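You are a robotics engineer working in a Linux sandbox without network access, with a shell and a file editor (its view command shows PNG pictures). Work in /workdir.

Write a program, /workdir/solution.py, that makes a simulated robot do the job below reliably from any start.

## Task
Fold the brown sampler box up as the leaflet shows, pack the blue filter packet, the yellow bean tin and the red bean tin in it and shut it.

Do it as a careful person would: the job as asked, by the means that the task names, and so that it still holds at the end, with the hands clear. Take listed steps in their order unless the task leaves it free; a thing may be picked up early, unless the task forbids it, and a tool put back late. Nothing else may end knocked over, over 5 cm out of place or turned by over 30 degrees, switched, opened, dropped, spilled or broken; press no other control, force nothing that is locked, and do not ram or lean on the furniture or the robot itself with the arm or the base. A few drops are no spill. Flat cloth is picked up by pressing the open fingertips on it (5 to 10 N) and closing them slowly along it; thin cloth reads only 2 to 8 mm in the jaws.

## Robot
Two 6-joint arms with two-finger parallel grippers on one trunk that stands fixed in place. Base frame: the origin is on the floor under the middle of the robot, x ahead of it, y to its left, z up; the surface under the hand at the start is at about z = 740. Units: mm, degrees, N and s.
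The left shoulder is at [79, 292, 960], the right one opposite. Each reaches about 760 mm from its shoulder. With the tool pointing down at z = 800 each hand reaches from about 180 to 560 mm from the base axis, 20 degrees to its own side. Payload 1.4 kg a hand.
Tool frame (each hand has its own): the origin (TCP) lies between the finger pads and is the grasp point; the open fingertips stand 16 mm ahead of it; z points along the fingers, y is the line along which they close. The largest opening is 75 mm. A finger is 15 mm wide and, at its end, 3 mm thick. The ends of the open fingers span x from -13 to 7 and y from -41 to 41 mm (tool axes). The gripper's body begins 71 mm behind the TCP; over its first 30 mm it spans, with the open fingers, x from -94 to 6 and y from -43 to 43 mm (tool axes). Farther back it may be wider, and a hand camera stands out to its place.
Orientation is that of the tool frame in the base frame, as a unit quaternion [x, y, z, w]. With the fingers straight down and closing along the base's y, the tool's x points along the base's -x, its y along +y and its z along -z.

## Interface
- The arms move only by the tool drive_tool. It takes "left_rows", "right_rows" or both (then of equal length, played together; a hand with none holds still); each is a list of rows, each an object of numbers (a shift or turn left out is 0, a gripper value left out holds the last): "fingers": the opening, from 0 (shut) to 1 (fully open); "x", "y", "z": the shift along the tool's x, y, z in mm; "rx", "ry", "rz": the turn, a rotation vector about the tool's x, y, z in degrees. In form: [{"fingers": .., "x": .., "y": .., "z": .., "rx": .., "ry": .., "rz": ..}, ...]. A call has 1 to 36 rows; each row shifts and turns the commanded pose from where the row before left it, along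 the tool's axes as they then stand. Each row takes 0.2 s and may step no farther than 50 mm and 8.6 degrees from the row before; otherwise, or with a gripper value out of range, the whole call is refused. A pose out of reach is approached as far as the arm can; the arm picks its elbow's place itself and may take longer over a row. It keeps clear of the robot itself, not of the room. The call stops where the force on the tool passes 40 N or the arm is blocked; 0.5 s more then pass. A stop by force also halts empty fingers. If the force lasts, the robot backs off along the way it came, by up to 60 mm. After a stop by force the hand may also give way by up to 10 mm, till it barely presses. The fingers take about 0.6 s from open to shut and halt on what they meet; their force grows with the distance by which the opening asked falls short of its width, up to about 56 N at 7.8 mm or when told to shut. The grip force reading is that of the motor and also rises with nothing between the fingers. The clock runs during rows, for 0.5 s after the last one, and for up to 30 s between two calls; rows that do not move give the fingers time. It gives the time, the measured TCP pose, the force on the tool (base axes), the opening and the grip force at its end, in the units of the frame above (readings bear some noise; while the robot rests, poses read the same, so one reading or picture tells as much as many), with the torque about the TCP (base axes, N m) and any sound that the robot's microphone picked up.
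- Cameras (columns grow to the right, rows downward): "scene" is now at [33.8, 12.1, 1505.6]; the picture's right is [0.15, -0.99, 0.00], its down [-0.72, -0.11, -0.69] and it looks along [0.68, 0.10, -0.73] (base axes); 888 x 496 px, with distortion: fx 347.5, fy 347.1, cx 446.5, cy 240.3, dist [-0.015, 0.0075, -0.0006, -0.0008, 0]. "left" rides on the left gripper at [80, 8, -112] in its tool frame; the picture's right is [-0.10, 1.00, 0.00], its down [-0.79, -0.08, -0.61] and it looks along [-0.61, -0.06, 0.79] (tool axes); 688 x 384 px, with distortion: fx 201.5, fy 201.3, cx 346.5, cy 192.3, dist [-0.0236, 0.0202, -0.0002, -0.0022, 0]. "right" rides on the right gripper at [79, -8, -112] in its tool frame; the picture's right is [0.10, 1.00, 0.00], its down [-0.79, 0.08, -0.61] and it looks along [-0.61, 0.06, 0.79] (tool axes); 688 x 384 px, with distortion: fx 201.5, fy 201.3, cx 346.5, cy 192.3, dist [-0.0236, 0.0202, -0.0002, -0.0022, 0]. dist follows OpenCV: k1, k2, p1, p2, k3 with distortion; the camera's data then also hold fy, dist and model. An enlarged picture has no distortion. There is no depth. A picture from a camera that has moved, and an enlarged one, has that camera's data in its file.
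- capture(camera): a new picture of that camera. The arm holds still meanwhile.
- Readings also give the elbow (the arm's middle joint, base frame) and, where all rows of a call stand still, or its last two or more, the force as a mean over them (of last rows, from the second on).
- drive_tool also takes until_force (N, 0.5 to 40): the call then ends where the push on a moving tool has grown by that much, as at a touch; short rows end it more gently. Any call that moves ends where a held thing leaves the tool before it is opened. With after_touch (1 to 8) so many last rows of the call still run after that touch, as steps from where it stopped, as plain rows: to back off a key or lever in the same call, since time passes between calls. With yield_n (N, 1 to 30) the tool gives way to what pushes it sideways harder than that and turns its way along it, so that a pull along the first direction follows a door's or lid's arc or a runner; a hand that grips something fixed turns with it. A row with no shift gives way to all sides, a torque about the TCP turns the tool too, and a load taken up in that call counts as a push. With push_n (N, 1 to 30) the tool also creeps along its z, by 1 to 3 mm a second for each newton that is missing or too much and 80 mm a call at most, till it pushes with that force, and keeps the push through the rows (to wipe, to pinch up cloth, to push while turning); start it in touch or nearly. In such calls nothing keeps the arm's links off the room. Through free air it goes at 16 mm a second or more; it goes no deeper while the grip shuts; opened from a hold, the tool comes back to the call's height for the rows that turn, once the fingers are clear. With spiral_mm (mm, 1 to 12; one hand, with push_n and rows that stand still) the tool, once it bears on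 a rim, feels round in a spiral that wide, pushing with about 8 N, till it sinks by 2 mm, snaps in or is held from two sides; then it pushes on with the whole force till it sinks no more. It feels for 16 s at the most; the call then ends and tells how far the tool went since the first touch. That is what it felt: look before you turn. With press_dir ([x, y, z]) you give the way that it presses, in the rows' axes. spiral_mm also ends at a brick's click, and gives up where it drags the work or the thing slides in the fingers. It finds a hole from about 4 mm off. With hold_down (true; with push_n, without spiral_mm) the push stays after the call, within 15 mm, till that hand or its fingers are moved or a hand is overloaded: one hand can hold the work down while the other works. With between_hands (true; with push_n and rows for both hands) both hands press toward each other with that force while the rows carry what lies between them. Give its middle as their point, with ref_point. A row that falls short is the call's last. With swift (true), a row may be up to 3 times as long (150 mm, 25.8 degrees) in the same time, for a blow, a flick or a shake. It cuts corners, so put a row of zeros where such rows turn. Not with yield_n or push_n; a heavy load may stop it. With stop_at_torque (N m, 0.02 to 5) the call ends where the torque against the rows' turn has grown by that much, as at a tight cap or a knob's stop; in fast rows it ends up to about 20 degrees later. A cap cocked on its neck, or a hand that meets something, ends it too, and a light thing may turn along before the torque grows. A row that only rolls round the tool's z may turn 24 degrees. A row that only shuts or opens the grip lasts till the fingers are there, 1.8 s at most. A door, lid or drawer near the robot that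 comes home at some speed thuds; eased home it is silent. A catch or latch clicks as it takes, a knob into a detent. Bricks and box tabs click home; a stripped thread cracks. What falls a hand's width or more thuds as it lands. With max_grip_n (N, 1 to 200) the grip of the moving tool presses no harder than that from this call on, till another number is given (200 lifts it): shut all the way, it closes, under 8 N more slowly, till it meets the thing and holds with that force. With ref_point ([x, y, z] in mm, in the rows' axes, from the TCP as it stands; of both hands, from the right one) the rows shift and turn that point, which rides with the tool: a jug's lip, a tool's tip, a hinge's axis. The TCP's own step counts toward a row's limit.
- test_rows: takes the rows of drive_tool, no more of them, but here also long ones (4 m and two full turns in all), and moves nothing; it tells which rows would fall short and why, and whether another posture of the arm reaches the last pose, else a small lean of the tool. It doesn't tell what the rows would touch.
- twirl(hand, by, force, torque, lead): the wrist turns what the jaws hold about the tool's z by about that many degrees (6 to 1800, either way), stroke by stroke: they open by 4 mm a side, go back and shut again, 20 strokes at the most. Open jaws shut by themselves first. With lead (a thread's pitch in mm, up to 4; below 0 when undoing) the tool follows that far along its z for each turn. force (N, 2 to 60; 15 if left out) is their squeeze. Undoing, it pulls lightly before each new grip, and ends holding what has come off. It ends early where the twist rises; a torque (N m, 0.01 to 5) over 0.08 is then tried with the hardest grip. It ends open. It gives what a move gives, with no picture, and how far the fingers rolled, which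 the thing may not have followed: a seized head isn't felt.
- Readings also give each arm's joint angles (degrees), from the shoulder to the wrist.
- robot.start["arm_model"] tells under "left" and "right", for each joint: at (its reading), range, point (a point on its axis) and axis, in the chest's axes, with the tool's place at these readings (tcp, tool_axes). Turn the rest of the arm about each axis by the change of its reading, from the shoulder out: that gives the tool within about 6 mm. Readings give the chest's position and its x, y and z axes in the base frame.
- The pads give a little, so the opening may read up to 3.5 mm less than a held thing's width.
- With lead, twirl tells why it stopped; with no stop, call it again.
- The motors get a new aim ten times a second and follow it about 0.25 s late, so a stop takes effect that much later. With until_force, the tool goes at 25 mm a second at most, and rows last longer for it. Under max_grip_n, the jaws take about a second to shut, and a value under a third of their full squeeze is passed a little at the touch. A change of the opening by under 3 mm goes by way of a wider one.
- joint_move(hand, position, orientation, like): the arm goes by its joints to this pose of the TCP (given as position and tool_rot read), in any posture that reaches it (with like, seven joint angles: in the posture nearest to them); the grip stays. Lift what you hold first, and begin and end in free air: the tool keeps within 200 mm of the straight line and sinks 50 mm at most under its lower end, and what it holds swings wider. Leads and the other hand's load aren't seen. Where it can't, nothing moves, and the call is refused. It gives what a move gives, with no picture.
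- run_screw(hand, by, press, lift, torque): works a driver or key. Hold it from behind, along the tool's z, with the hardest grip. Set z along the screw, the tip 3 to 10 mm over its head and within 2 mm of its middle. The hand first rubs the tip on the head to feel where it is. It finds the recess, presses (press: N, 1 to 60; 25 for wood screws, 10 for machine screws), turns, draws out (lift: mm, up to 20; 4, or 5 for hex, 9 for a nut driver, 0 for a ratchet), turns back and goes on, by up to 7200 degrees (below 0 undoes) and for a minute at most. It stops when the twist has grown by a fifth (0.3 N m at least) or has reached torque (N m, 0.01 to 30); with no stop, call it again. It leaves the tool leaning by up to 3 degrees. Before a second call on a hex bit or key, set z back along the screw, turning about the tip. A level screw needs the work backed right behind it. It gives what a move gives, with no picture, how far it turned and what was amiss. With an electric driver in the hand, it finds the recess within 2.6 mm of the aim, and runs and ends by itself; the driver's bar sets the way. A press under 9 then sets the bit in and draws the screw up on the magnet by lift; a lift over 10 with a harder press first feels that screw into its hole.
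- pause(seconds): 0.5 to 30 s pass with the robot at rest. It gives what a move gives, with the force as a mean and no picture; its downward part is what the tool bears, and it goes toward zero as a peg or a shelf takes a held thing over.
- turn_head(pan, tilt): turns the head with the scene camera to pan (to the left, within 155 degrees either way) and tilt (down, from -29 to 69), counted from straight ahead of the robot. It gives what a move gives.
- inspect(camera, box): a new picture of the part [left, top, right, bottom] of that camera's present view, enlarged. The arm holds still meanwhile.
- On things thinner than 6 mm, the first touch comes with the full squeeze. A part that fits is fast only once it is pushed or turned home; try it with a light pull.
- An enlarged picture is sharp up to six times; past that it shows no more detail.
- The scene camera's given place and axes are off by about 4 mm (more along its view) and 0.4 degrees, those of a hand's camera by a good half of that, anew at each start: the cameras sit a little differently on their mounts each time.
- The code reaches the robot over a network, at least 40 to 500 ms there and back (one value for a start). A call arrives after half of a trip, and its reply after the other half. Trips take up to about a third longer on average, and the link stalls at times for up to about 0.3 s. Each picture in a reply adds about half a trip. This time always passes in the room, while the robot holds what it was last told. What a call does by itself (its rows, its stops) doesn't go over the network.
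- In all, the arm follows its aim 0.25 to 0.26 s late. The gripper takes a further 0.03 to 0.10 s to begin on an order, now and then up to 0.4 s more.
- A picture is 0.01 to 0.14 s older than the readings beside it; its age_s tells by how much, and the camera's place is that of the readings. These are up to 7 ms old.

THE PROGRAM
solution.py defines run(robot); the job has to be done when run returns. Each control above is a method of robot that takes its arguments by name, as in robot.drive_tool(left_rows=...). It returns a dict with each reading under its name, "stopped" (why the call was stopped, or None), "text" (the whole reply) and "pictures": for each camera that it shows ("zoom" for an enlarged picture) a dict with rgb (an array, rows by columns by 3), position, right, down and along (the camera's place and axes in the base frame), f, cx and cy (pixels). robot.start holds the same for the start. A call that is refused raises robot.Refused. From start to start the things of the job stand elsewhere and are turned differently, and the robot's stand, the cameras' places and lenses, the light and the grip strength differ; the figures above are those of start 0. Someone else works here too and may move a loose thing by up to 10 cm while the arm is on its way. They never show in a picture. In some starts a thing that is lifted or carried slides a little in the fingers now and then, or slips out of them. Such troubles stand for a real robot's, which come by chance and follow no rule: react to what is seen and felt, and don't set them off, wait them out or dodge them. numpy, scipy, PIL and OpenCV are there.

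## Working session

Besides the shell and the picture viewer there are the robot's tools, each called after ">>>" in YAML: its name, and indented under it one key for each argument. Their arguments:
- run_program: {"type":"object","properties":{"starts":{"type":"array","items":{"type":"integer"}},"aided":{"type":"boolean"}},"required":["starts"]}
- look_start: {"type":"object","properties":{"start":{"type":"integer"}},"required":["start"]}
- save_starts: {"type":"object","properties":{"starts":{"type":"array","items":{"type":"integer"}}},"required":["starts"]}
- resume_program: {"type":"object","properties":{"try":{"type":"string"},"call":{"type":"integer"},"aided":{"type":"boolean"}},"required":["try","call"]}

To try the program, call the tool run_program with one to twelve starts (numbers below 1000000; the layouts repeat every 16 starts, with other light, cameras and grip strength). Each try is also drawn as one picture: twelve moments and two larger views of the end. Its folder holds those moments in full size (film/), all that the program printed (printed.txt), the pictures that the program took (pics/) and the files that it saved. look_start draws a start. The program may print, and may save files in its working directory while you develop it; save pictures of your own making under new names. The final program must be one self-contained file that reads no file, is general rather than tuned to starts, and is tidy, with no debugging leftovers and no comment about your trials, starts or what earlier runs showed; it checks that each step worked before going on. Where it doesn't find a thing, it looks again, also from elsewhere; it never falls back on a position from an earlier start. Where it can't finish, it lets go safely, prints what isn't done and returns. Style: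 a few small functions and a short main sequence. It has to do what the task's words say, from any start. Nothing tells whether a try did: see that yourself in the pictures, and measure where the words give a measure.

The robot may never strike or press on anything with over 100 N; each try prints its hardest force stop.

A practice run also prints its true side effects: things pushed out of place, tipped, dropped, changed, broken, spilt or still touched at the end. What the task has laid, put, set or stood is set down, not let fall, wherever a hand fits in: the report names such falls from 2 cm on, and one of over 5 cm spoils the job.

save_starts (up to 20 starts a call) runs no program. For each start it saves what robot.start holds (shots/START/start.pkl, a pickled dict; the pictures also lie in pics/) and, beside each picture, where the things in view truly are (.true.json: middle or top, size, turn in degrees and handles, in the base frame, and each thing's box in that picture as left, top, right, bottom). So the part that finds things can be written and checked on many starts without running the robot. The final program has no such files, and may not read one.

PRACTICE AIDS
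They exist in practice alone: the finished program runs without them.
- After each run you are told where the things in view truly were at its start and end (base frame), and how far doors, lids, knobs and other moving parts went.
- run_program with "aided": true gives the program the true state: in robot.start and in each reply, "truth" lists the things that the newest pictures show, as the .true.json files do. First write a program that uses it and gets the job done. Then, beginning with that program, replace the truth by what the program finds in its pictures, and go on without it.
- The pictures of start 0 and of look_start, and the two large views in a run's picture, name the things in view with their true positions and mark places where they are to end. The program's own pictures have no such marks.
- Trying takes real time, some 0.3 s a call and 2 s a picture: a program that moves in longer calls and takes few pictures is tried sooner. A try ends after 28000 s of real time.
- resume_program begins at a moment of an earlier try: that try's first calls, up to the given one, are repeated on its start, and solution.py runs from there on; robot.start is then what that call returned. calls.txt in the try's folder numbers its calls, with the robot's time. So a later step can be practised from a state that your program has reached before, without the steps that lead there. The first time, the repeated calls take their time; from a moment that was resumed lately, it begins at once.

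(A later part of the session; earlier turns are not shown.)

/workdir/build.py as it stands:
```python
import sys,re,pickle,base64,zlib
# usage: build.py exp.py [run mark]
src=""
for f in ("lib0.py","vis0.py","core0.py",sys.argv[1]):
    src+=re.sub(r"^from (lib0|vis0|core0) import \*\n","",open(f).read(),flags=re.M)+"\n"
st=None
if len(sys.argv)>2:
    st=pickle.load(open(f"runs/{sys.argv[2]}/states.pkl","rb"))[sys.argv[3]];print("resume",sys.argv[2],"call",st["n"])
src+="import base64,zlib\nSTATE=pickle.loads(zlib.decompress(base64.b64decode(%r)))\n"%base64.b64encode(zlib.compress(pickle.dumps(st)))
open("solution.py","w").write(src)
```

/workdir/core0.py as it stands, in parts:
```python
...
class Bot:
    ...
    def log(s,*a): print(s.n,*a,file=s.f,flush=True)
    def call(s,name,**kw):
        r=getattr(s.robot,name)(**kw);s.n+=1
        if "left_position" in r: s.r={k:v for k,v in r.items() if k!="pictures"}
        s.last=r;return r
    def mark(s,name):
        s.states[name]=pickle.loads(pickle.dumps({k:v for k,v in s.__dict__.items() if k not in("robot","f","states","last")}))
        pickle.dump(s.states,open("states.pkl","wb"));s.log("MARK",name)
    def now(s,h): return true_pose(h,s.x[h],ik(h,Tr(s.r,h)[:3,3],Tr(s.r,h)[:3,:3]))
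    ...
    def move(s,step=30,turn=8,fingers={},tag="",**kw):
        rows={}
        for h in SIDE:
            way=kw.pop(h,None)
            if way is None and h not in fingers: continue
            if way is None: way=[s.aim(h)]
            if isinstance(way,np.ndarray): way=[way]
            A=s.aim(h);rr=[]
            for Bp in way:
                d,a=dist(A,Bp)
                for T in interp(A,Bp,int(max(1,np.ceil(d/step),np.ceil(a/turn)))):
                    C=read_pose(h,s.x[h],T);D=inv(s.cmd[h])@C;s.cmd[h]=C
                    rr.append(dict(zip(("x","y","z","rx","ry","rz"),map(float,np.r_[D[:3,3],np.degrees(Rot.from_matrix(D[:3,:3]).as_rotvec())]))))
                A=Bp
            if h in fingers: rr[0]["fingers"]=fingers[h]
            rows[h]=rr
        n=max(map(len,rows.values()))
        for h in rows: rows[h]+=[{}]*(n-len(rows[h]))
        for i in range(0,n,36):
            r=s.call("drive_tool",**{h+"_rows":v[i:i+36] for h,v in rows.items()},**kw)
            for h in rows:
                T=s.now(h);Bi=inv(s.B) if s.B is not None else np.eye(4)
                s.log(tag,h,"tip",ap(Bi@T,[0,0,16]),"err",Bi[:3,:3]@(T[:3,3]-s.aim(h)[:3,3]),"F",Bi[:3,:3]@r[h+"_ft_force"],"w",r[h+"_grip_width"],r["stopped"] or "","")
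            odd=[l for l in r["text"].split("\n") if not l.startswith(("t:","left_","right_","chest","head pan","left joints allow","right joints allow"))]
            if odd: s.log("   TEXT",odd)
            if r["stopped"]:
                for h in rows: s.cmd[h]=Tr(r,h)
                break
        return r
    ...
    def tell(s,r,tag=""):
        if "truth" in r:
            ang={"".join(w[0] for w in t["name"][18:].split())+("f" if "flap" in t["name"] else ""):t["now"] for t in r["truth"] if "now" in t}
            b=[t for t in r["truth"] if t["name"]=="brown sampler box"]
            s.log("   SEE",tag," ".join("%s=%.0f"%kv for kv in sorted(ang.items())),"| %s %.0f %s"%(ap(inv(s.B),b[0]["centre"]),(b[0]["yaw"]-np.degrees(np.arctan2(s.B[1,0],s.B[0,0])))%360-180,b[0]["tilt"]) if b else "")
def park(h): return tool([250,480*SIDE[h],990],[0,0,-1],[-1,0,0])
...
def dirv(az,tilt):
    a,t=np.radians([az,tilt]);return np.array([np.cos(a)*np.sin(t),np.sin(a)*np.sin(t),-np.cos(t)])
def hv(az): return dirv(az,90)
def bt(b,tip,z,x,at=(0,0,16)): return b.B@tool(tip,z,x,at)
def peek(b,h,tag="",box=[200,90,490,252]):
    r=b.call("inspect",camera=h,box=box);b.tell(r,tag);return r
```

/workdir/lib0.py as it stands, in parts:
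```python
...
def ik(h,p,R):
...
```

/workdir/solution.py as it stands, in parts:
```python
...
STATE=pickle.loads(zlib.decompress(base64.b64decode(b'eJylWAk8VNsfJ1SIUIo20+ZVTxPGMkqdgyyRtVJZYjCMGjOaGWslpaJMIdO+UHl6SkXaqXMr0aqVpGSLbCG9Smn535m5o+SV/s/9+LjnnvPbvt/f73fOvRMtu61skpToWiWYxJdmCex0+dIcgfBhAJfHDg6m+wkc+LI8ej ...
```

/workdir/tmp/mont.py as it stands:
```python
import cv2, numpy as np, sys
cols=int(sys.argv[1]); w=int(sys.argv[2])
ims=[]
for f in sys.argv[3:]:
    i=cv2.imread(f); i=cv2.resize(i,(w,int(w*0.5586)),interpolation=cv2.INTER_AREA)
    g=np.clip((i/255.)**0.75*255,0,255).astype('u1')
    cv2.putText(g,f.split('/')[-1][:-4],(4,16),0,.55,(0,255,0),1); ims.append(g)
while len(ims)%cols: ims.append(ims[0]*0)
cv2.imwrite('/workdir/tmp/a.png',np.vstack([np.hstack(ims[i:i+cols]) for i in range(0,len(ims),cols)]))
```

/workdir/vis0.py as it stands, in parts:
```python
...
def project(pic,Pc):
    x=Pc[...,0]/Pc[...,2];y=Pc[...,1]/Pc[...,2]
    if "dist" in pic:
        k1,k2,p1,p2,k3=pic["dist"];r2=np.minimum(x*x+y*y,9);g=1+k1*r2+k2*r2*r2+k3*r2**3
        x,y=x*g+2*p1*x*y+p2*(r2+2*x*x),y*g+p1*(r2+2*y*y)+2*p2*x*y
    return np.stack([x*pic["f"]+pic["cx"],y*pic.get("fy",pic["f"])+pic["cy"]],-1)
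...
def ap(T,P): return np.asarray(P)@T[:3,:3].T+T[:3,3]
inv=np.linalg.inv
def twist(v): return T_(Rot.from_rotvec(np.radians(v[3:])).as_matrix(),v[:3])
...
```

View /workdir/tmp/a.png

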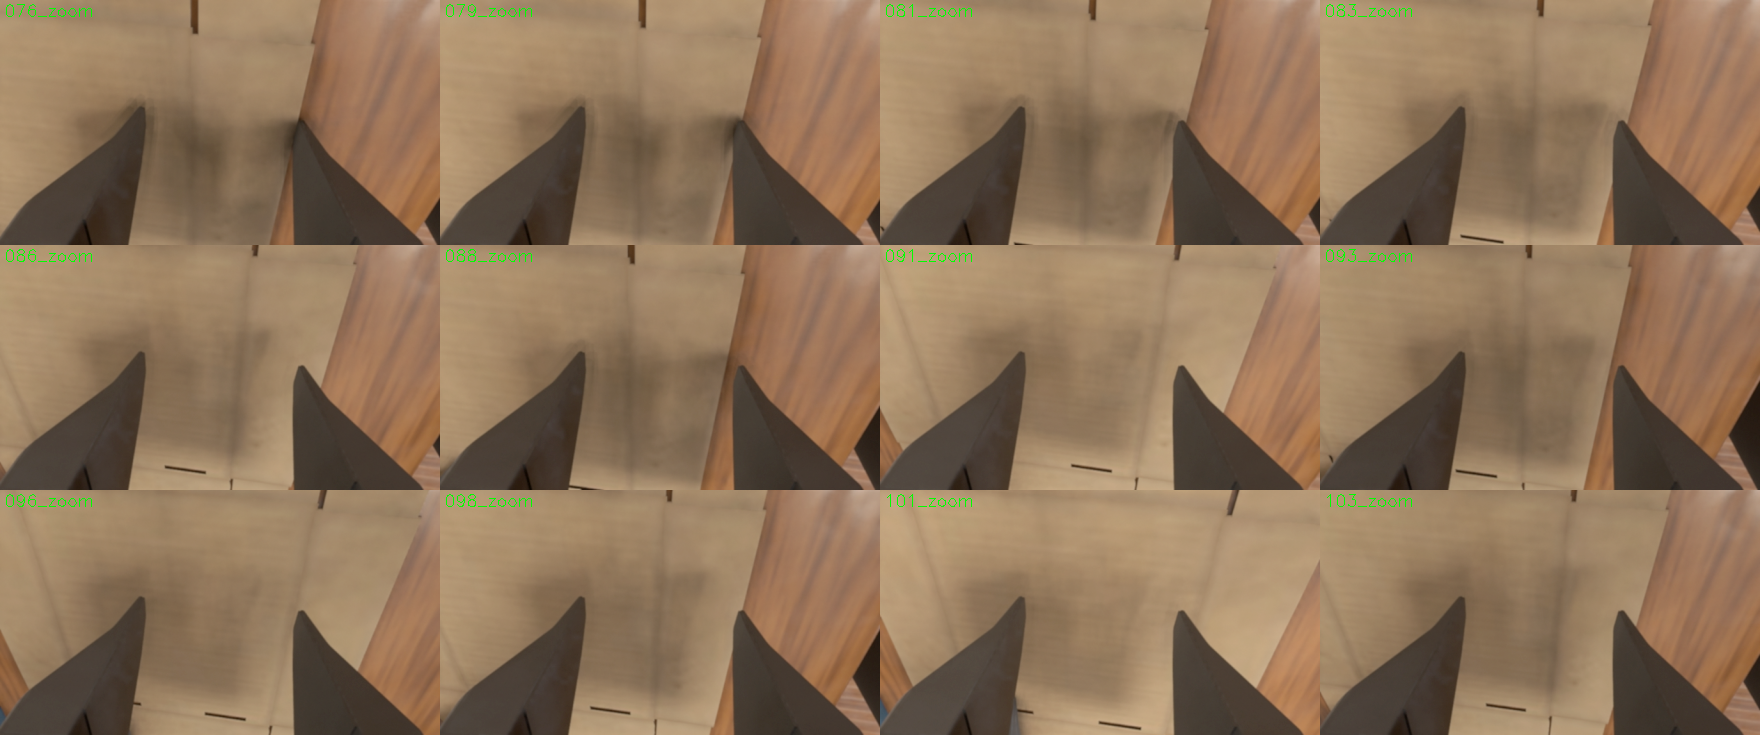

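```bash
cd /workdir; cat > e3.py <<'EOF'
def run(robot):
    b=Bot(robot,STATE)
    # inner fingertip at x, z ; tilt t (positive: outer finger lower); opening w
    P=lambda x,z,t,w:bt(b,[x,0,z],dirv(0,t),hv(-90),at=(0,-w/2,16))
    b.move(right=P(-70,60,3.5,75),step=40,fingers={"right":1})
    for z in (6,3,1,-1,-3): b.move(right=P(-70,z,3.5,75),step=10,tag="z%d"%z)
    peek(b,"right")
    for w in (70,66,62):
        b.move(fingers={"right":w/75},tag="w%d"%w);b.log("grip",b.r["right_grip_force"])
    peek(b,"right")
    b.mark("edge")
    for t in (-2,-8,-15,-25,-35,-45):
        b.move(right=P(-76.5,-3,t,62),step=3,turn=2,tag="t%d"%t);b.log("grip",b.r["right_grip_force"]);peek(b,"right")
    b.move(fingers={"right":1});peek(b,"right")
EOF
python3 build.py e3.py 006_start6 cal
```

```text
resume 006_start6 call 48
```

>>> resume_program:
  try: "006_start6"
  call: 48
  aided: true

```text
start 6: the program ran to its end; ended at 103 s after 25 calls; force stops 0; side effects: sampler is still touched; picture: runs/010_start6/film.png
truly, at the start (base frame, mm): brown sampler box middle [429.0, -128.0, 741.0], turned 177.0 degrees; blue filter packet middle [647.0, -15.0, 749.0], turned -3.0 degrees; brown sampler box inside top [429.0, -130.0, 743.0], turned 177.0 degrees; yellow bean tin middle [262.0, 92.0, 750.0], turned 103.0 degrees; red bean tin middle [657.0, 79.0, 750.0], turned -140.0 degrees; brown sampler box right side middle [316.0, -122.0, 741.0], turned to 0.0 degrees (shut 90.0, open 0.0); brown sampler box right back ear middle [310.0, -239.0, 741.0], turned to 0.0 degrees (shut 90.0, open 0.0); brown sampler box back wall middle [423.0, -246.0, 741.0], turned to -0.0 degrees (shut 90.0, open 0.0); brown sampler box right front ear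 middle [323.0, -5.0, 741.0], turned to -0.0 degrees (shut 90.0, open 0.0); brown sampler box front wall middle [436.0, -10.0, 741.0], turned to -0.0 degrees (shut 90.0, open 0.0); brown sampler box left side middle [542.0, -135.0, 741.0], turned to 0.0 degrees (shut 90.0, open 0.0); brown sampler box left back ear middle [535.0, -252.0, 741.0], turned to 0.0 degrees (shut 90.0, open 0.0); brown sampler box right lid wing middle [313.0, -357.0, 741.0], turned to 0.0 degrees (shut 90.0, open 0.0); brown sampler box inner wall middle [439.0, 49.0, 741.0], turned to -0.0 degrees (shut 90.0, open 0.0); brown sampler box wall top middle [438.0, 20.0, 741.0], turned to -0.0 degrees (shut 90.0, open 0.0); brown sampler box lid middle [416.0, -359.0, 741.0], turned to 0.0 degrees (shut 90.0, open 0.0)
truly, at the end (base frame, mm): brown sampler box middle [426.0, -128.0, 741.0], turned 177.0 degrees; blue filter packet middle [647.0, -15.0, 749.0], turned -3.0 degrees; brown sampler box inside top [426.0, -130.0, 743.0], turned 177.0 degrees; yellow bean tin middle [262.0, 92.0, 750.0], turned 103.0 degrees; red bean tin middle [657.0, 79.0, 750.0], turned -140.0 degrees; brown sampler box right side middle [313.0, -123.0, 742.0], turned to 0.0 degrees (shut 90.0, open 0.0); brown sampler box right back ear middle [307.0, -240.0, 742.0], turned to 0.0 degrees (shut 90.0, open 0.0); brown sampler box right front ear middle [319.0, -5.0, 742.0], turned to 0.0 degrees (shut 90.0, open 0.0); brown sampler box back wall middle [420.0, -246.0, 741.0], turned to 0.0 degrees (shut 90.0, open 0.0); brown sampler box front wall middle [432.0, -10.0, 742.0], turned to 0.0 degrees (shut 90.0, open 0.0); brown sampler box wall top middle [434.0, 20.0, 742.0], turned to -0.0 degrees (shut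 90.0, open 0.0); brown sampler box inner wall middle [435.0, 49.0, 742.0], turned to -0.0 degrees (shut 90.0, open 0.0); brown sampler box left side middle [539.0, -134.0, 742.0], turned to -0.0 degrees (shut 90.0, open 0.0); brown sampler box right lid wing middle [312.0, -358.0, 742.0], turned to 0.0 degrees (shut 90.0, open 0.0); brown sampler box left back ear middle [533.0, -251.0, 742.0], turned to 0.0 degrees (shut 90.0, open 0.0); brown sampler box left front ear middle [545.0, -17.0, 742.0], turned to -0.0 degrees (shut 90.0, open 0.0)
truly, parts that move: brown sampler box right side turns from 90 (shut) to 0 (open) degrees: 0 at the start, 0 to 0 on the way, 0 at the end; brown sampler box right back ear turns from 90 (shut) to 0 (open) degrees: 0 at the start, 0 to 0 on the way, 0 at the end; brown sampler box back wall turns from 90 (shut) to 0 (open) degrees: -0 at the start, -0 to -0 on the way, 0 at the end; brown sampler box right front ear turns from 90 (shut) to 0 (open) degrees: -0 at the start, -0 to -0 on the way, 0 at the end; brown sampler box front wall turns from 90 (shut) to 0 (open) degrees: -0 at the start, -0 to -0 on the way, 0 at the end; brown sampler box left side turns from 90 (shut) to 0 (open) degrees: 0 at the start, 0 to 0 on the way, -0 at the end; brown sampler box left back ear turns from 90 (shut) to 0 (open) degrees: 0 at the start, 0 to 0 on the way, 0 at the end; brown sampler box right lid wing turns from 90 (shut) to 0 (open) degrees: 0 at the start, 0 to 0 on the way, 0 at the end
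LIMIT right [ 29.1  68.8  59.3  90.5  69.6 -67. ]
LIMIT right [ 28.7  71.3  55.4  93.9  69.  -68. ]
LIMIT right [ 28.7  71.3  55.4  93.9  69.  -68. ]
```

```bash
cd /workdir; d=$(ls -d runs/* | tail -1); echo $d; cat $d/log.txt;  python3 tmp/mont.py 3 500 $(ls $d/pics/*zoom.png | tail -9)
```

```text
runs/010_start6
49  right tip [-109.2   -2.4   56.6] err [-1.7 -2.4 -1.1] F [-2.4 -1.6  0.4] w 75.1  
50 z6 right tip [-108.3    0.7    4.3] err [-0.8  0.7  0.6] F [-0.1 -0.3  1.9] w 75.1  
51 z3 right tip [-108.3    1.     0.9] err [-0.8  1.   0.3] F [ 0.1 -0.6  2.2] w 75.1  
52 z1 right tip [-108.5    0.9    0.4] err [-1.   0.9  1.8] F [-1.5 -1.   8.1] w 75.1  
53 z-1 right tip [-108.5    0.4    0.4] err [-0.9  0.4  3.8] F [ 1.9  1.9 12.7] w 75.0  
54 z-3 right tip [-108.7    0.4    0. ] err [-1.1  0.5  5.4] F [ 1.8  2.4 17.3] w 74.7  
55    SEE  bw=-0 fw=-0 iw=-0 lbe=0 lfe=-0 ls=0 rbe=0 rfe=-0 rlw=0 rs=0 wt=-0 | [-0.2  0.4  1. ] 0 0
56 w70 right tip [-110.5    0.2   -0.3] err [-2.8  0.3  5.2] F [-1.   0.3 16.8] w 69.7  
56 grip 0.1
57 w66 right tip [-111.9   -0.    -0.7] err [-4.   0.1  4.7] F [ 0.3  3.8 17.3] w 66.2  
57 grip 2.7
58 w62 right tip [-111.6   -0.3   -0.7] err [-3.7 -0.2  4.8] F [-1.5  4.5 17.1] w 62.7  
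58 grip 3.4
59    SEE  bw=0 fw=0 iw=-0 lbe=0 lfe=-0 ls=-0 rbe=0 rfe=0 rlw=0 rs=0 wt=-0 | [-2.2  0.3  1. ] 0 0
59 MARK edge
60 t-2 right tip [-111.    -0.4    1.9] err [-3.4 -0.4  3.8] F [-5.1  0.9 12.3] w 61.9  
60 grip 0.1
61    SEE  bw=0 fw=0 iw=-0 lbe=0 lfe=-0 ls=-0 rbe=0 rfe=0 rlw=0 rs=0 wt=-0 | [-2.2  0.3  1. ] 0 0
62 t-8 right tip [-110.8   -0.5    5.4] err [-3.3 -0.4  4.1] F [-3.5  1.  10.6] w 61.9  
62 grip 0.0
63    SEE  bw=0 fw=0 iw=-0 lbe=0 lfe=-0 ls=-0 rbe=0 rfe=0 rlw=0 rs=0 wt=-0 | [-2.2  0.3  1. ] 0 0
64 t-15 right tip [-110.4   -0.5    9.7] err [-3.6 -0.6  4.7] F [-3.2  0.   9.5] w 61.7  
64 grip 0.0
65    SEE  bw=0 fw=0 iw=-0 lbe=0 lfe=-0 ls=-0 rbe=0 rfe=0 rlw=0 rs=0 wt=-0 | [-2.2  0.3  1. ] 0 0
66 t-25 right tip [-109.1   -0.5   15.6] err [-4.3 -0.4  5.4] F [-2.5 -0.7  6.2] w 61.7  
66 grip 0.0
67    SEE  bw=0 fw=0 iw=-0 lbe=0 lfe=-0 ls=-0 rbe=0 rfe=0 rlw=0 rs=0 wt=-0 | [-2.2  0.3  1. ] 0 0
68 t-35 right tip [-105.9   -0.3   21.3] err [-3.7 -0.3  6.3] F [-3.3 -0.7  6.3] w 61.7  
68 grip 0.1
69    SEE  bw=0 fw=0 iw=-0 lbe=0 lfe=-0 ls=-0 rbe=0 rfe=0 rlw=0 rs=0 wt=-0 | [-2.2  0.3  1. ] 0 0
70 t-45 right tip [-104.3   -0.4   24.3] err [-6.4 -0.5  5.9] F [4.7 3.1 7.8] w 61.7  
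70 grip 0.0
71    SEE  bw=0 fw=0 iw=-0 lbe=0 lfe=-0 ls=-0 rbe=0 rfe=0 rlw=0 rs=0 wt=-0 | [-3.2  0.2  1. ] 0 0
72  right tip [-108.1   -0.7   28.7] err [-9.9 -0.8 10. ] F [1.6 3.4 9.5] w 74.3  
73    SEE  bw=0 fw=0 iw=-0 lbe=0 lfe=-0 ls=-0 rbe=0 rfe=0 rlw=0 rs=0 wt=-0 | [-3.2  0.2  1. ] 0 0
```

View /workdir/tmp/a.png

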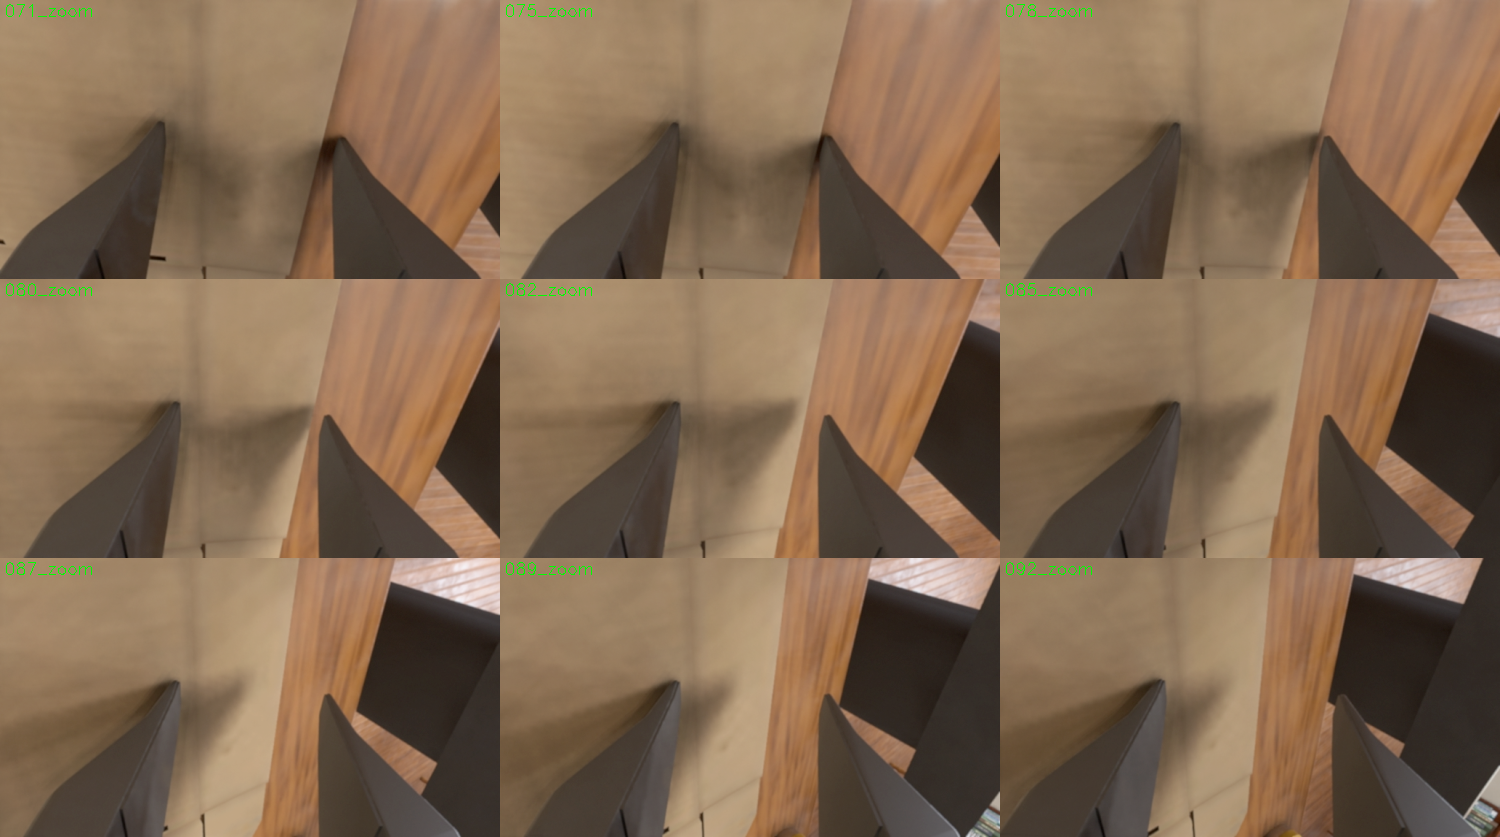

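```bash
cd /workdir; cat >> core0.py <<'EOF'
def spy(b,h,P,w=110,tag=""):
    T=b.now(h)@twist(b.x[h][9:])@b.mount[h];Pc=ap(inv(T)@b.B,P)
    c=project(dict(f=201.5,cx=346.5,cy=192.3),Pc);w=w/Pc[2]*201.5
    r=b.call("inspect",camera=h,box=[int(c[0]-w/2),int(c[1]-w*.28),int(c[0]+w/2),int(c[1]+w*.28)]);b.tell(r,tag);return r
EOF
cat > e3.py <<'EOF'
def run(robot):
    b=Bot(robot,STATE)
    # inner fingertip at x, z ; tilt t (positive: outer finger lower); opening w
    P=lambda x,z,t,w:bt(b,[x,0,z],dirv(0,t),hv(-90),at=(0,-w/2,16))
    L=lambda z:bt(b,[-95,150,z],dirv(-90,42),dirv(-90,42-90))
    b.move(left=[L(120),L(14)],right=P(-70,60,3.5,75),step=30,fingers={"right":1,"left":1})
    S=lambda:spy(b,"left",(-115,0,8),130)
    b.move(right=P(-70,-3,3.5,75),step=10)
    S()
    b.mark("down")
    for w in (62,58,54):
        b.move(fingers={"right":w/75},tag="w%d"%w);b.log("grip",b.r["right_grip_force"]);S()
    b.mark("edge")
    for t,w in ((0,53),(-4,52),(-10,51),(-20,50)):
        b.move(right=P(-80.5,-3,t,54),step=3,turn=1,tag="t%d"%t);b.log("grip",b.r["right_grip_force"]);S()
    b.move(fingers={"right":1});S()
EOF
python3 build.py e3.py 006_start6 cal
```

```text
resume 006_start6 call 48
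```

>>> resume_program:
  try: "006_start6"
  call: 48
  aided: true

```text
start 6: the program ran to its end; ended at 99 s after 19 calls; force stops 0; side effects: sampler is still touched; picture: runs/011_start6/film.png
truly, at the start (base frame, mm): brown sampler box middle [429.0, -128.0, 741.0], turned 177.0 degrees; blue filter packet middle [647.0, -15.0, 749.0], turned -3.0 degrees; brown sampler box inside top [429.0, -130.0, 743.0], turned 177.0 degrees; yellow bean tin middle [262.0, 92.0, 750.0], turned 103.0 degrees; red bean tin middle [657.0, 79.0, 750.0], turned -140.0 degrees; brown sampler box right side middle [316.0, -122.0, 741.0], turned to 0.0 degrees (shut 90.0, open 0.0); brown sampler box right back ear middle [310.0, -239.0, 741.0], turned to 0.0 degrees (shut 90.0, open 0.0); brown sampler box back wall middle [423.0, -246.0, 741.0], turned to -0.0 degrees (shut 90.0, open 0.0); brown sampler box right front ear middle [323.0, -5.0, 741.0], turned to -0.0 degrees (shut 90.0, open 0.0); brown sampler box front wall middle [436.0, -10.0, 741.0], turned to -0.0 degrees (shut 90.0, open 0.0); brown sampler box left side middle [542.0, -135.0, 741.0], turned to 0.0 degrees (shut 90.0, open 0.0); brown sampler box left back ear middle [535.0, -252.0, 741.0], turned to 0.0 degrees (shut 90.0, open 0.0); brown sampler box right lid wing middle [313.0, -357.0, 741.0], turned to 0.0 degrees (shut 90.0, open 0.0); brown sampler box inner wall middle [439.0, 49.0, 741.0], turned to -0.0 degrees (shut 90.0, open 0.0); brown sampler box wall top middle [438.0, 20.0, 741.0], turned to -0.0 degrees (shut 90.0, open 0.0); brown sampler box lid middle [416.0, -359.0, 741.0], turned to 0.0 degrees (shut 90.0, open 0.0)
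truly, at the end (base frame, mm): brown sampler box middle [427.0, -129.0, 741.0], turned 177.0 degrees; blue filter packet middle [647.0, -15.0, 749.0], turned -3.0 degrees; brown sampler box inside top [427.0, -130.0, 743.0], turned 177.0 degrees; yellow bean tin middle [262.0, 92.0, 750.0], turned 103.0 degrees; red bean tin middle [657.0, 79.0, 750.0], turned -140.0 degrees; brown sampler box right side middle [314.0, -122.0, 742.0], turned to 0.9 degrees (shut 90.0, open 0.0); brown sampler box right back ear middle [308.0, -240.0, 742.0], turned to 0.1 degrees (shut 90.0, open 0.0); brown sampler box right front ear middle [321.0, -5.0, 742.0], turned to 0.0 degrees (shut 90.0, open 0.0); brown sampler box back wall middle [421.0, -247.0, 742.0], turned to 0.1 degrees (shut 90.0, open 0.0); brown sampler box front wall middle [434.0, -11.0, 742.0], turned to 0.1 degrees (shut 90.0, open 0.0); brown sampler box inner wall middle [437.0, 49.0, 742.0], turned to -0.0 degrees (shut 90.0, open 0.0); brown sampler box wall top middle [436.0, 19.0, 742.0], turned to -0.0 degrees (shut 90.0, open 0.0); brown sampler box left side middle [540.0, -135.0, 742.0], turned to 0.0 degrees (shut 90.0, open 0.0); brown sampler box right lid wing middle [312.0, -357.0, 742.0], turned to 0.0 degrees (shut 90.0, open 0.0); brown sampler box left back ear middle [534.0, -252.0, 742.0], turned to 0.0 degrees (shut 90.0, open 0.0); brown sampler box left front ear middle [547.0, -17.0, 742.0], turned to -0.0 degrees (shut 90.0, open 0.0)
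truly, parts that move: brown sampler box right side turns from 90 (shut) to 0 (open) degrees: 0 at the start, 0 to 14.1 on the way, 0.9 at the end; brown sampler box right back ear turns from 90 (shut) to 0 (open) degrees: 0 at the start, 0 to 0.1 on the way, 0.1 at the end; brown sampler box back wall turns from 90 (shut) to 0 (open) degrees: -0 at the start, -0 to 0.1 on the way, 0.1 at the end; brown sampler box right front ear turns from 90 (shut) to 0 (open) degrees: -0 at the start, -0 to -0 on the way, 0 at the end; brown sampler box front wall turns from 90 (shut) to 0 (open) degrees: -0 at the start, -0 to 0.1 on the way, 0.1 at the end; brown sampler box left side turns from 90 (shut) to 0 (open) degrees: 0 at the start, 0 to 0 on the way, 0 at the end; brown sampler box left back ear turns from 90 (shut) to 0 (open) degrees: 0 at the start, 0 to 0 on the way, 0 at the end; brown sampler box right lid wing turns from 90 (shut) to 0 (open) degrees: 0 at the start, 0 to 0 on the way, 0 at the end
```

```bash
cd /workdir; d=$(ls -d runs/* | tail -1); echo $d; cat $d/log.txt;  python3 tmp/mont.py 3 600 $(ls $d/pics/*zoom.png | tail -9)
```

```text
runs/011_start6
49  left tip [-98.9 166.4 124.8] err [ -4.3  16.1 111.1] F [-3.2  1.2 -1.4] w 75.1  
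49  right tip [-108.    -1.4   58.6] err [-0.4 -1.3  0.9] F [-1.2 -3.2  0.9] w 75.0  
49    TEXT ['left hand out of reach, approached as far as the arm can: row 16 (row 16: the arm would meet the other arm; short by 15.0 mm and 3.0 degrees)']
50  right tip [-108.4   -1.1   -0.1] err [-0.9 -0.9  5.3] F [-1.   0.6 17.7] w 74.9  
51    SEE  bw=-0 fw=-0 iw=-0 lbe=0 lfe=-0 ls=0 rbe=0 rfe=-0 rlw=0 rs=0 wt=-0 | [-0.2  0.4  1. ] 0 0
51 MARK down
52 w62 right tip [-112.    -1.4   -0.7] err [-4.2 -1.3  4.7] F [-1.2  3.5 18. ] w 62.9  
52 grip 3.5
53    SEE  bw=0 fw=0 iw=-0 lbe=0 lfe=-0 ls=-0 rbe=0 rfe=0 rlw=0 rs=0 wt=-0 | [-2.2  0.3  1. ] 0 0
54 w58 right tip [-111.5   -1.7   -0.7] err [-3.7 -1.5  4.7] F [-3.1  1.5 15.7] w 59.1  
54 grip 5.8
55    SEE  bw=0 fw=0 iw=-0 lbe=0 lfe=-0 ls=-0 rbe=0 rfe=0 rlw=0 rs=-0 wt=-0 | [-3.2  0.2  1. ] 0 0
56 w54 right tip [-112.2   -1.4   -0.6] err [-4.3 -1.2  4.9] F [-2.7  1.5 15.1] w 55.5  
56 grip 9.9
57    SEE  bw=0 fw=0 iw=-0 lbe=0 lfe=-0 ls=-0 rbe=0 rfe=0 rlw=0 rs=0 wt=-0 | [-2.2  0.3  1. ] 0 0
57 MARK edge
58 t0 right tip [-111.4   -1.6    0.9] err [-3.7 -1.5  4. ] F [-5.   1.  10.3] w 55.5  
58 grip 9.4
59    SEE  bw=0 fw=0 iw=-0 lbe=0 lfe=-0 ls=-0 rbe=0 rfe=0 rlw=0 rs=4 wt=-0 | [-2.2  0.3  1. ] 0 0
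60 t-4 right tip [-111.4   -1.7    3.3] err [-3.7 -1.6  4.4] F [-4.8  0.3  8.9] w 55.3  
60 grip 7.5
61    SEE  bw=0 fw=0 iw=-0 lbe=0 lfe=-0 ls=-0 rbe=0 rfe=0 rlw=0 rs=8 wt=-0 | [-2.2  0.3  1. ] 0 0
62 t-10 right tip [-111.    -1.6    5.9] err [-3.7 -1.4  4.3] F [-5.2  0.9  8.1] w 55.0  
62 grip 6.0
63    SEE  bw=0 fw=0 iw=-0 lbe=0 lfe=-0 ls=0 rbe=0 rfe=0 rlw=0 rs=14 wt=-0 | [-2.2 -0.7  1. ] 0 0
64 t-20 right tip [-110.1   -2.    11.6] err [-3.9 -1.9  5.3] F [-3.1  0.   6.5] w 53.6  
64 grip 0.0
65    SEE  bw=0 fw=0 iw=-0 lbe=0 lfe=-0 ls=0 rbe=0 rfe=0 rlw=0 rs=1 wt=-0 | [-2.2 -0.7  1. ] 0 0
66  right tip [-117.3   -1.6   15.4] err [-10.6  -1.6   9. ] F [ 0.6  2.9 12.3] w 74.1  
67    SEE  bw=0 fw=0 iw=-0 lbe=0 lfe=-0 ls=0 rbe=0 rfe=0 rlw=0 rs=1 wt=-0 | [-2.2 -0.7  1. ] 0 0
```

View /workdir/tmp/a.png

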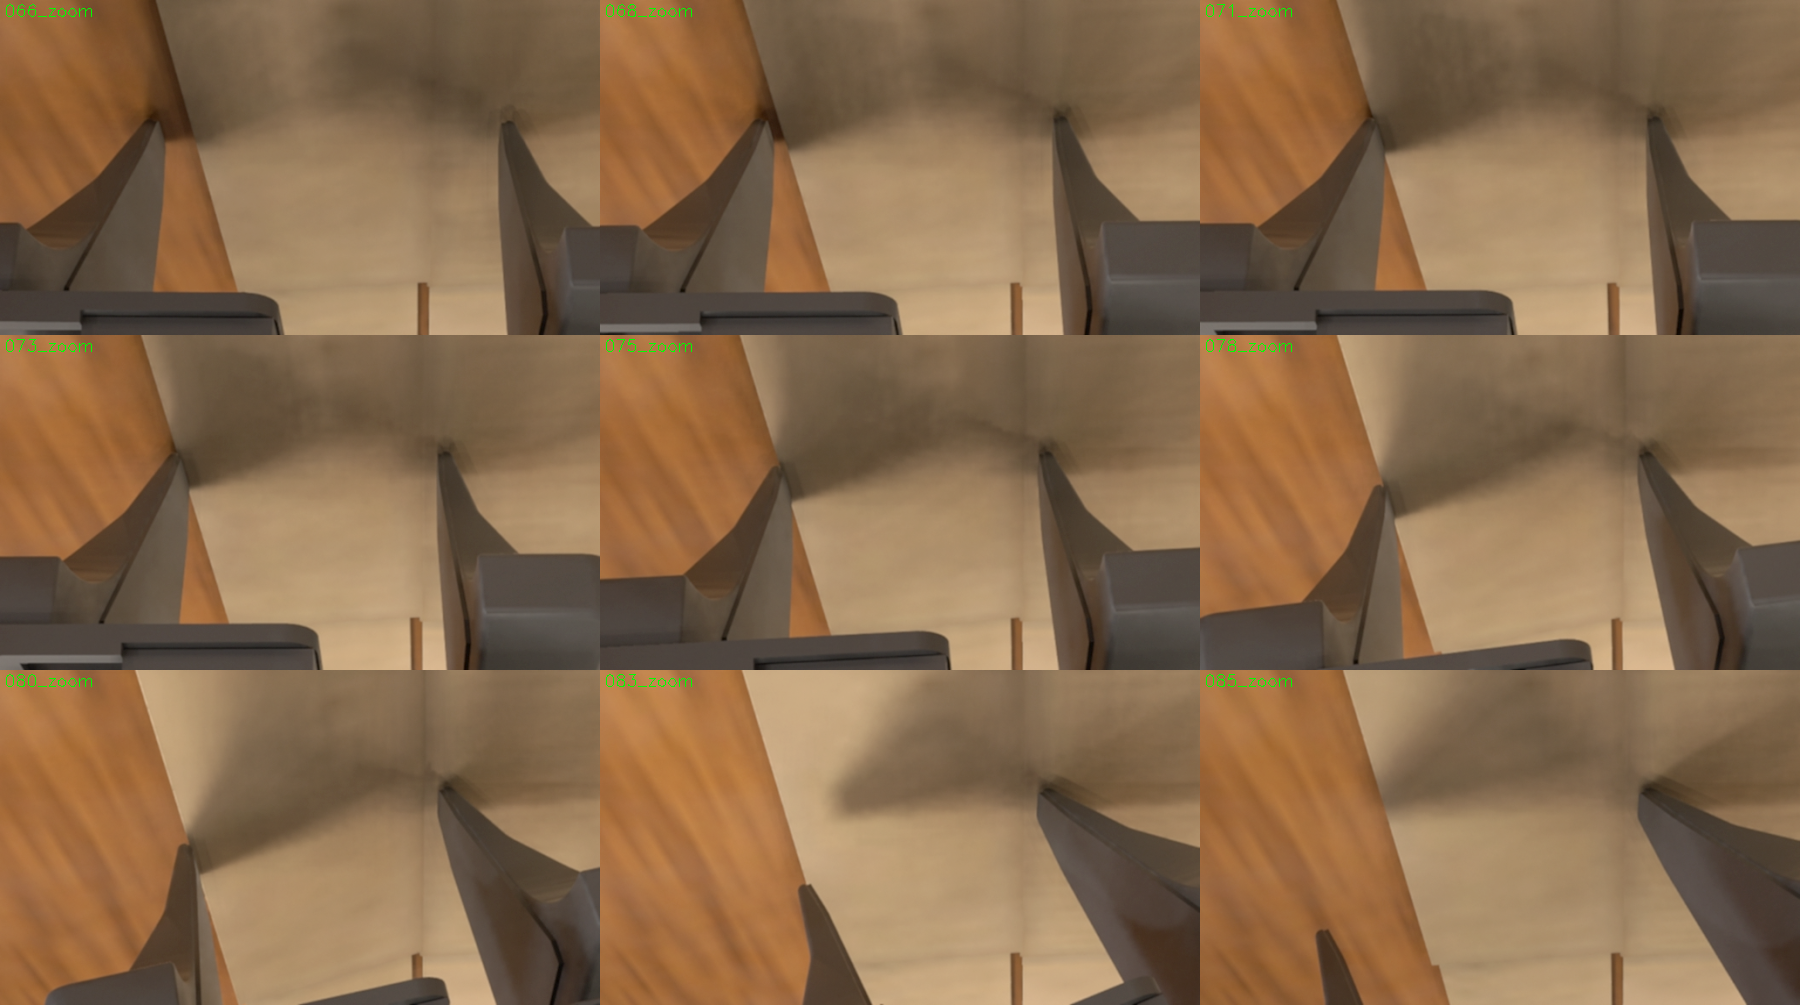

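```bash
cd /workdir; python3 - <<'EOF'
s=open('core0.py').read()
s=s.replace('''            if r["stopped"]:
''','''            s.rec=getattr(s,"rec",[])+[(dict(s.cmd),{k:v for k,v in s.r.items() if k not in("text","truth")})];pickle.dump(s.rec,open("rec.pkl","wb"))
            if r["stopped"]:
''').replace('("robot","f","states","last")','("robot","f","states","last","rec")')
s=s.replace('''" ".join("%s=%.0f"%kv for kv in sorted(ang.items()))''','''" ".join("%s=%.0f"%kv for kv in sorted(ang.items()) if abs(kv[1])>.6)''')
s+='''
def pinch_pose(b,org,o,u,z,roll,lean,w,xs,F=None):
    """org: crease point; o: outward azimuth; inner pad corner at u outward of crease; roll>0 inward; xs: sign of tool x along (k cross o)"""
    o=hv(o);k=np.array([0,0,1.]);c=np.cross(k,o)*xs;t,l=np.radians([roll,lean])
    y=o*np.cos(t)+k*np.sin(t);z0=-k*np.cos(t)+o*np.sin(t)
    zz=z0*np.cos(l)-c*np.sin(l);x=c*np.cos(l)+z0*np.sin(l)
    sy=np.sign(np.cross(zz,x)@y)
    return bt(b,np.r_[org,0]+o*u+k*z,zz,x,at=(5*np.sign(lean),-sy*w/2,16))
'''
open('core0.py','w').write(s)
EOF
cat > e3.py <<'EOF'
def run(robot):
    b=Bot(robot,STATE)
    P=lambda u,z,t,w:pinch_pose(b,(-86.5,0),180,u,z,t,25,w,1)
    b.move(right=P(-13,60,-2.5,75),step=30,fingers={"right":1})
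    S=lambda:peek(b,"right")
    for z in (5,2,-1,-4,-7): b.move(right=P(-13,z,-2.5,75),step=10)
    S()
    b.mark("down")
    b.move(fingers={"right":0},max_grip_n=8.);b.log("grip",b.r["right_grip_force"]);S()
    b.mark("edge")
    for t in (5,15,25,35,45):
        b.move(right=P(-3,-7-t/10,t,55),step=3,turn=2,tag="t%d"%t);b.log("grip",b.r["right_grip_force"]);S()
    b.mark("rolled")
    b.move(fingers={"right":1});S()
EOF
python3 - <<'EOF'
from core0 import *
import pickle,types
b=types.SimpleNamespace(**pickle.load(open('runs/006_start6/states.pkl','rb'))['cal'])
for l in (0,25,35):
  for t in (0,30,45,55):
    T=pinch_pose(b,(-86.5,0),180,-3,0,t,l,55,1);print(l,t,ik('right',T[:3,3],T[:3,:3]),ap(T,[80,0,-112]))
EOF
python3 build.py e3.py 006_start6 cal
```

```text
0 0 [ 40.4  34.1 115.9  30.   90.  -46.4] [ 313.9 -202.   868. ]
0 30 [ 31.3  54.5  81.6  69.3  73.5 -59.2] [ 381.4 -205.8  864.6]
0 45 [ 28.3  70.7  57.1  92.7  68.3 -66.5] [ 412.3 -207.6  850. ]
0 55 [ 26.8  88.   28.6 114.5  65.8 -71.7] [ 430.2 -208.6  835.9]
25 0 [ 29.5  24.  133.5   8.3  69.2 -54.6] [ 311.5 -244.   824.3]
25 30 [ 21.6  45.   98.4  53.1  55.  -63.6] [ 357.2 -246.6  826.8]
25 45 [ 19.1  60.3  76.7  76.9  50.6 -69.6] [ 379.  -247.8  819.1]
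25 55 [ 17.9  72.7  58.9  94.4  48.5 -73.9] [ 392.1 -248.6  810.9]
35 0 [ 24.   23.2 138.9   0.1  59.4 -57.8] [ 310.7 -256.8  801.8]
35 30 [ 17.3  42.9 104.6  46.9  47.1 -65.4] [ 345.3 -258.7  807.3]
35 45 [ 15.3  57.5  84.1  70.8  43.3 -70.9] [ 362.4 -259.7  803.2]
35 55 [ 14.3  68.8  68.3  87.7  41.5 -74.9] [ 373.  -260.3  798. ]
resume 006_start6 call 48
```

>>> resume_program:
  try: "006_start6"
  call: 48
  aided: true

```text
start 6: the program ran to its end; ended at 105 s after 21 calls; force stops 0; side effects: sampler is still touched; picture: runs/012_start6/film.png
truly, at the start (base frame, mm): brown sampler box middle [429.0, -128.0, 741.0], turned 177.0 degrees; blue filter packet middle [647.0, -15.0, 749.0], turned -3.0 degrees; brown sampler box inside top [429.0, -130.0, 743.0], turned 177.0 degrees; yellow bean tin middle [262.0, 92.0, 750.0], turned 103.0 degrees; red bean tin middle [657.0, 79.0, 750.0], turned -140.0 degrees; brown sampler box right side middle [316.0, -122.0, 741.0], turned to 0.0 degrees (shut 90.0, open 0.0); brown sampler box right back ear middle [310.0, -239.0, 741.0], turned to 0.0 degrees (shut 90.0, open 0.0); brown sampler box back wall middle [423.0, -246.0, 741.0], turned to -0.0 degrees (shut 90.0, open 0.0); brown sampler box right front ear middle [323.0, -5.0, 741.0], turned to -0.0 degrees (shut 90.0, open 0.0); brown sampler box front wall middle [436.0, -10.0, 741.0], turned to -0.0 degrees (shut 90.0, open 0.0); brown sampler box left side middle [542.0, -135.0, 741.0], turned to 0.0 degrees (shut 90.0, open 0.0); brown sampler box left back ear middle [535.0, -252.0, 741.0], turned to 0.0 degrees (shut 90.0, open 0.0); brown sampler box right lid wing middle [313.0, -357.0, 741.0], turned to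 0.0 degrees (shut 90.0, open 0.0); brown sampler box inner wall middle [439.0, 49.0, 741.0], turned to -0.0 degrees (shut 90.0, open 0.0); brown sampler box wall top middle [438.0, 20.0, 741.0], turned to -0.0 degrees (shut 90.0, open 0.0); brown sampler box lid middle [416.0, -359.0, 741.0], turned to 0.0 degrees (shut 90.0, open 0.0)
truly, at the end (base frame, mm): brown sampler box middle [405.0, -121.0, 741.0], turned 179.0 degrees; blue filter packet middle [647.0, -15.0, 749.0], turned -3.0 degrees; brown sampler box inside top [405.0, -123.0, 743.0], turned 179.0 degrees; yellow bean tin middle [262.0, 92.0, 750.0], turned 103.0 degrees; red bean tin middle [657.0, 79.0, 750.0], turned -140.0 degrees; brown sampler box right side middle [292.0, -118.0, 742.0], turned to 0.1 degrees (shut 90.0, open 0.0); brown sampler box right back ear middle [289.0, -236.0, 742.0], turned to 0.1 degrees (shut 90.0, open 0.0); brown sampler box right front ear middle [295.0, -1.0, 742.0], turned to 0.1 degrees (shut 90.0, open 0.0); brown sampler box back wall middle [402.0, -239.0, 742.0], turned to 0.0 degrees (shut 90.0, open 0.0); brown sampler box front wall middle [408.0, -3.0, 742.0], turned to 0.0 degrees (shut 90.0, open 0.0); brown sampler box wall top middle [409.0, 27.0, 742.0], turned to 0.0 degrees (shut 90.0, open 0.0); brown sampler box left side middle [518.0, -124.0, 742.0], turned to 0.0 degrees (shut 90.0, open 0.0); brown sampler box inner wall middle [409.0, 57.0, 742.0], turned to -0.0 degrees (shut 90.0, open 0.0); brown sampler box left back ear middle [515.0, -241.0, 742.0], turned to 0.0 degrees (shut 90.0, open 0.0); brown sampler box right lid wing middle [297.0, -353.0, 742.0], turned to 0.0 degrees (shut 90.0, open 0.0); brown sampler box left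 front ear middle [521.0, -6.0, 742.0], turned to 0.0 degrees (shut 90.0, open 0.0)
truly, parts that move: brown sampler box right side turns from 90 (shut) to 0 (open) degrees: 0 at the start, 0 to 0.1 on the way, 0.1 at the end; brown sampler box right back ear turns from 90 (shut) to 0 (open) degrees: 0 at the start, 0 to 0.1 on the way, 0.1 at the end; brown sampler box back wall turns from 90 (shut) to 0 (open) degrees: -0 at the start, -0 to 0.1 on the way, 0 at the end; brown sampler box right front ear turns from 90 (shut) to 0 (open) degrees: -0 at the start, -0 to 0.1 on the way, 0.1 at the end; brown sampler box front wall turns from 90 (shut) to 0 (open) degrees: -0 at the start, -0 to 0.1 on the way, 0 at the end; brown sampler box left side turns from 90 (shut) to 0 (open) degrees: 0 at the start, 0 to 0 on the way, 0 at the end; brown sampler box left back ear turns from 90 (shut) to 0 (open) degrees: 0 at the start, 0 to 0 on the way, 0 at the end; brown sampler box right lid wing turns from 90 (shut) to 0 (open) degrees: 0 at the start, 0 to 0 on the way, 0 at the end
```

```bash
cd /workdir; d=$(ls -d runs/* | tail -1); echo $d; cat $d/log.txt;  python3 tmp/mont.py 4 440 $(ls $d/pics/*zoom.png | tail -8)
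```

```text
runs/012_start6
49  right tip [-112.4    1.8   60.2] err [-1.3 -2.7 -0.1] F [-1.2 -0.1  1.1] w 75.1  
50  right tip [-111.1    3.9    6.2] err [-0.  -0.6  0.8] F [-1.2 -0.2  1. ] w 75.1  
51  right tip [-111.1    3.     2.8] err [-0.  -1.4  0.4] F [-1.9 -0.7  0.8] w 75.1  
52  right tip [-112.1    3.8    1.9] err [-1.  -0.7  2.5] F [-2.5 -3.1 13.6] w 75.0  
53  right tip [-112.6    3.6    1.2] err [-1.3 -1.   4.7] F [-2.8 -3.7 25.2] w 75.0  
54  right tip [-114.2    3.1   -1.9] err [-2.9 -1.4  4.7] F [-3.5 -6.  30.1] w 75.0  
55    SEE   | [-0.2  0.4  1. ] 0 0
55 MARK down
56  right tip [-113.9    2.9   -1.2] err [-2.6 -1.6  5.5] F [-5.1 -5.5 29.5] w 73.3  
56 grip 6.3
57    SEE   | [-1.2  0.4  1. ] 0 0
57 MARK edge
58 t5 right tip [-104.4    4.2    3.7] err [ 5.9 -0.3  6.8] F [-2.4 -3.  21.9] w 55.2  
58 grip 0.0
59    SEE   | [-1.2  0.4  1. ] 0 0
60 t15 right tip [-93.    4.8   4.5] err [15.6  0.3  4.1] F [ 2.5 -2.3 15.4] w 21.4  
60 grip 0.5
61    SEE   | [-4.3  2.2  1. ] 0 0
62 t25 right tip [-105.3    4.7    4.5] err [2.1 0.1 0.6] F [-2.4 -0.9  1.2] w 0.0  
62 grip 30.7
63    SEE   | [-24.6   6.    2. ] 2 0
64 t35 right tip [-104.6    3.8    6.3] err [ 0.2 -0.7 -0.6] F [-4.1 -0.5  1.7] w 0.0  
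64 grip 31.4
65    SEE   | [-24.6   6.    1. ] 2 0
66 t45 right tip [-100.8    3.     9. ] err [ 0.6 -1.5 -0.3] F [-3.5 -0.8  1.3] w 0.0  
66 grip 30.9
67    SEE   | [-24.6   6.    1. ] 2 0
67 MARK rolled
68  right tip [-117.7    4.6   31.8] err [-15.4  -0.1  21.4] F [-0.2  0.5 10.5] w 74.1  
69    SEE   | [-24.6   6.    1. ] 2 0
```

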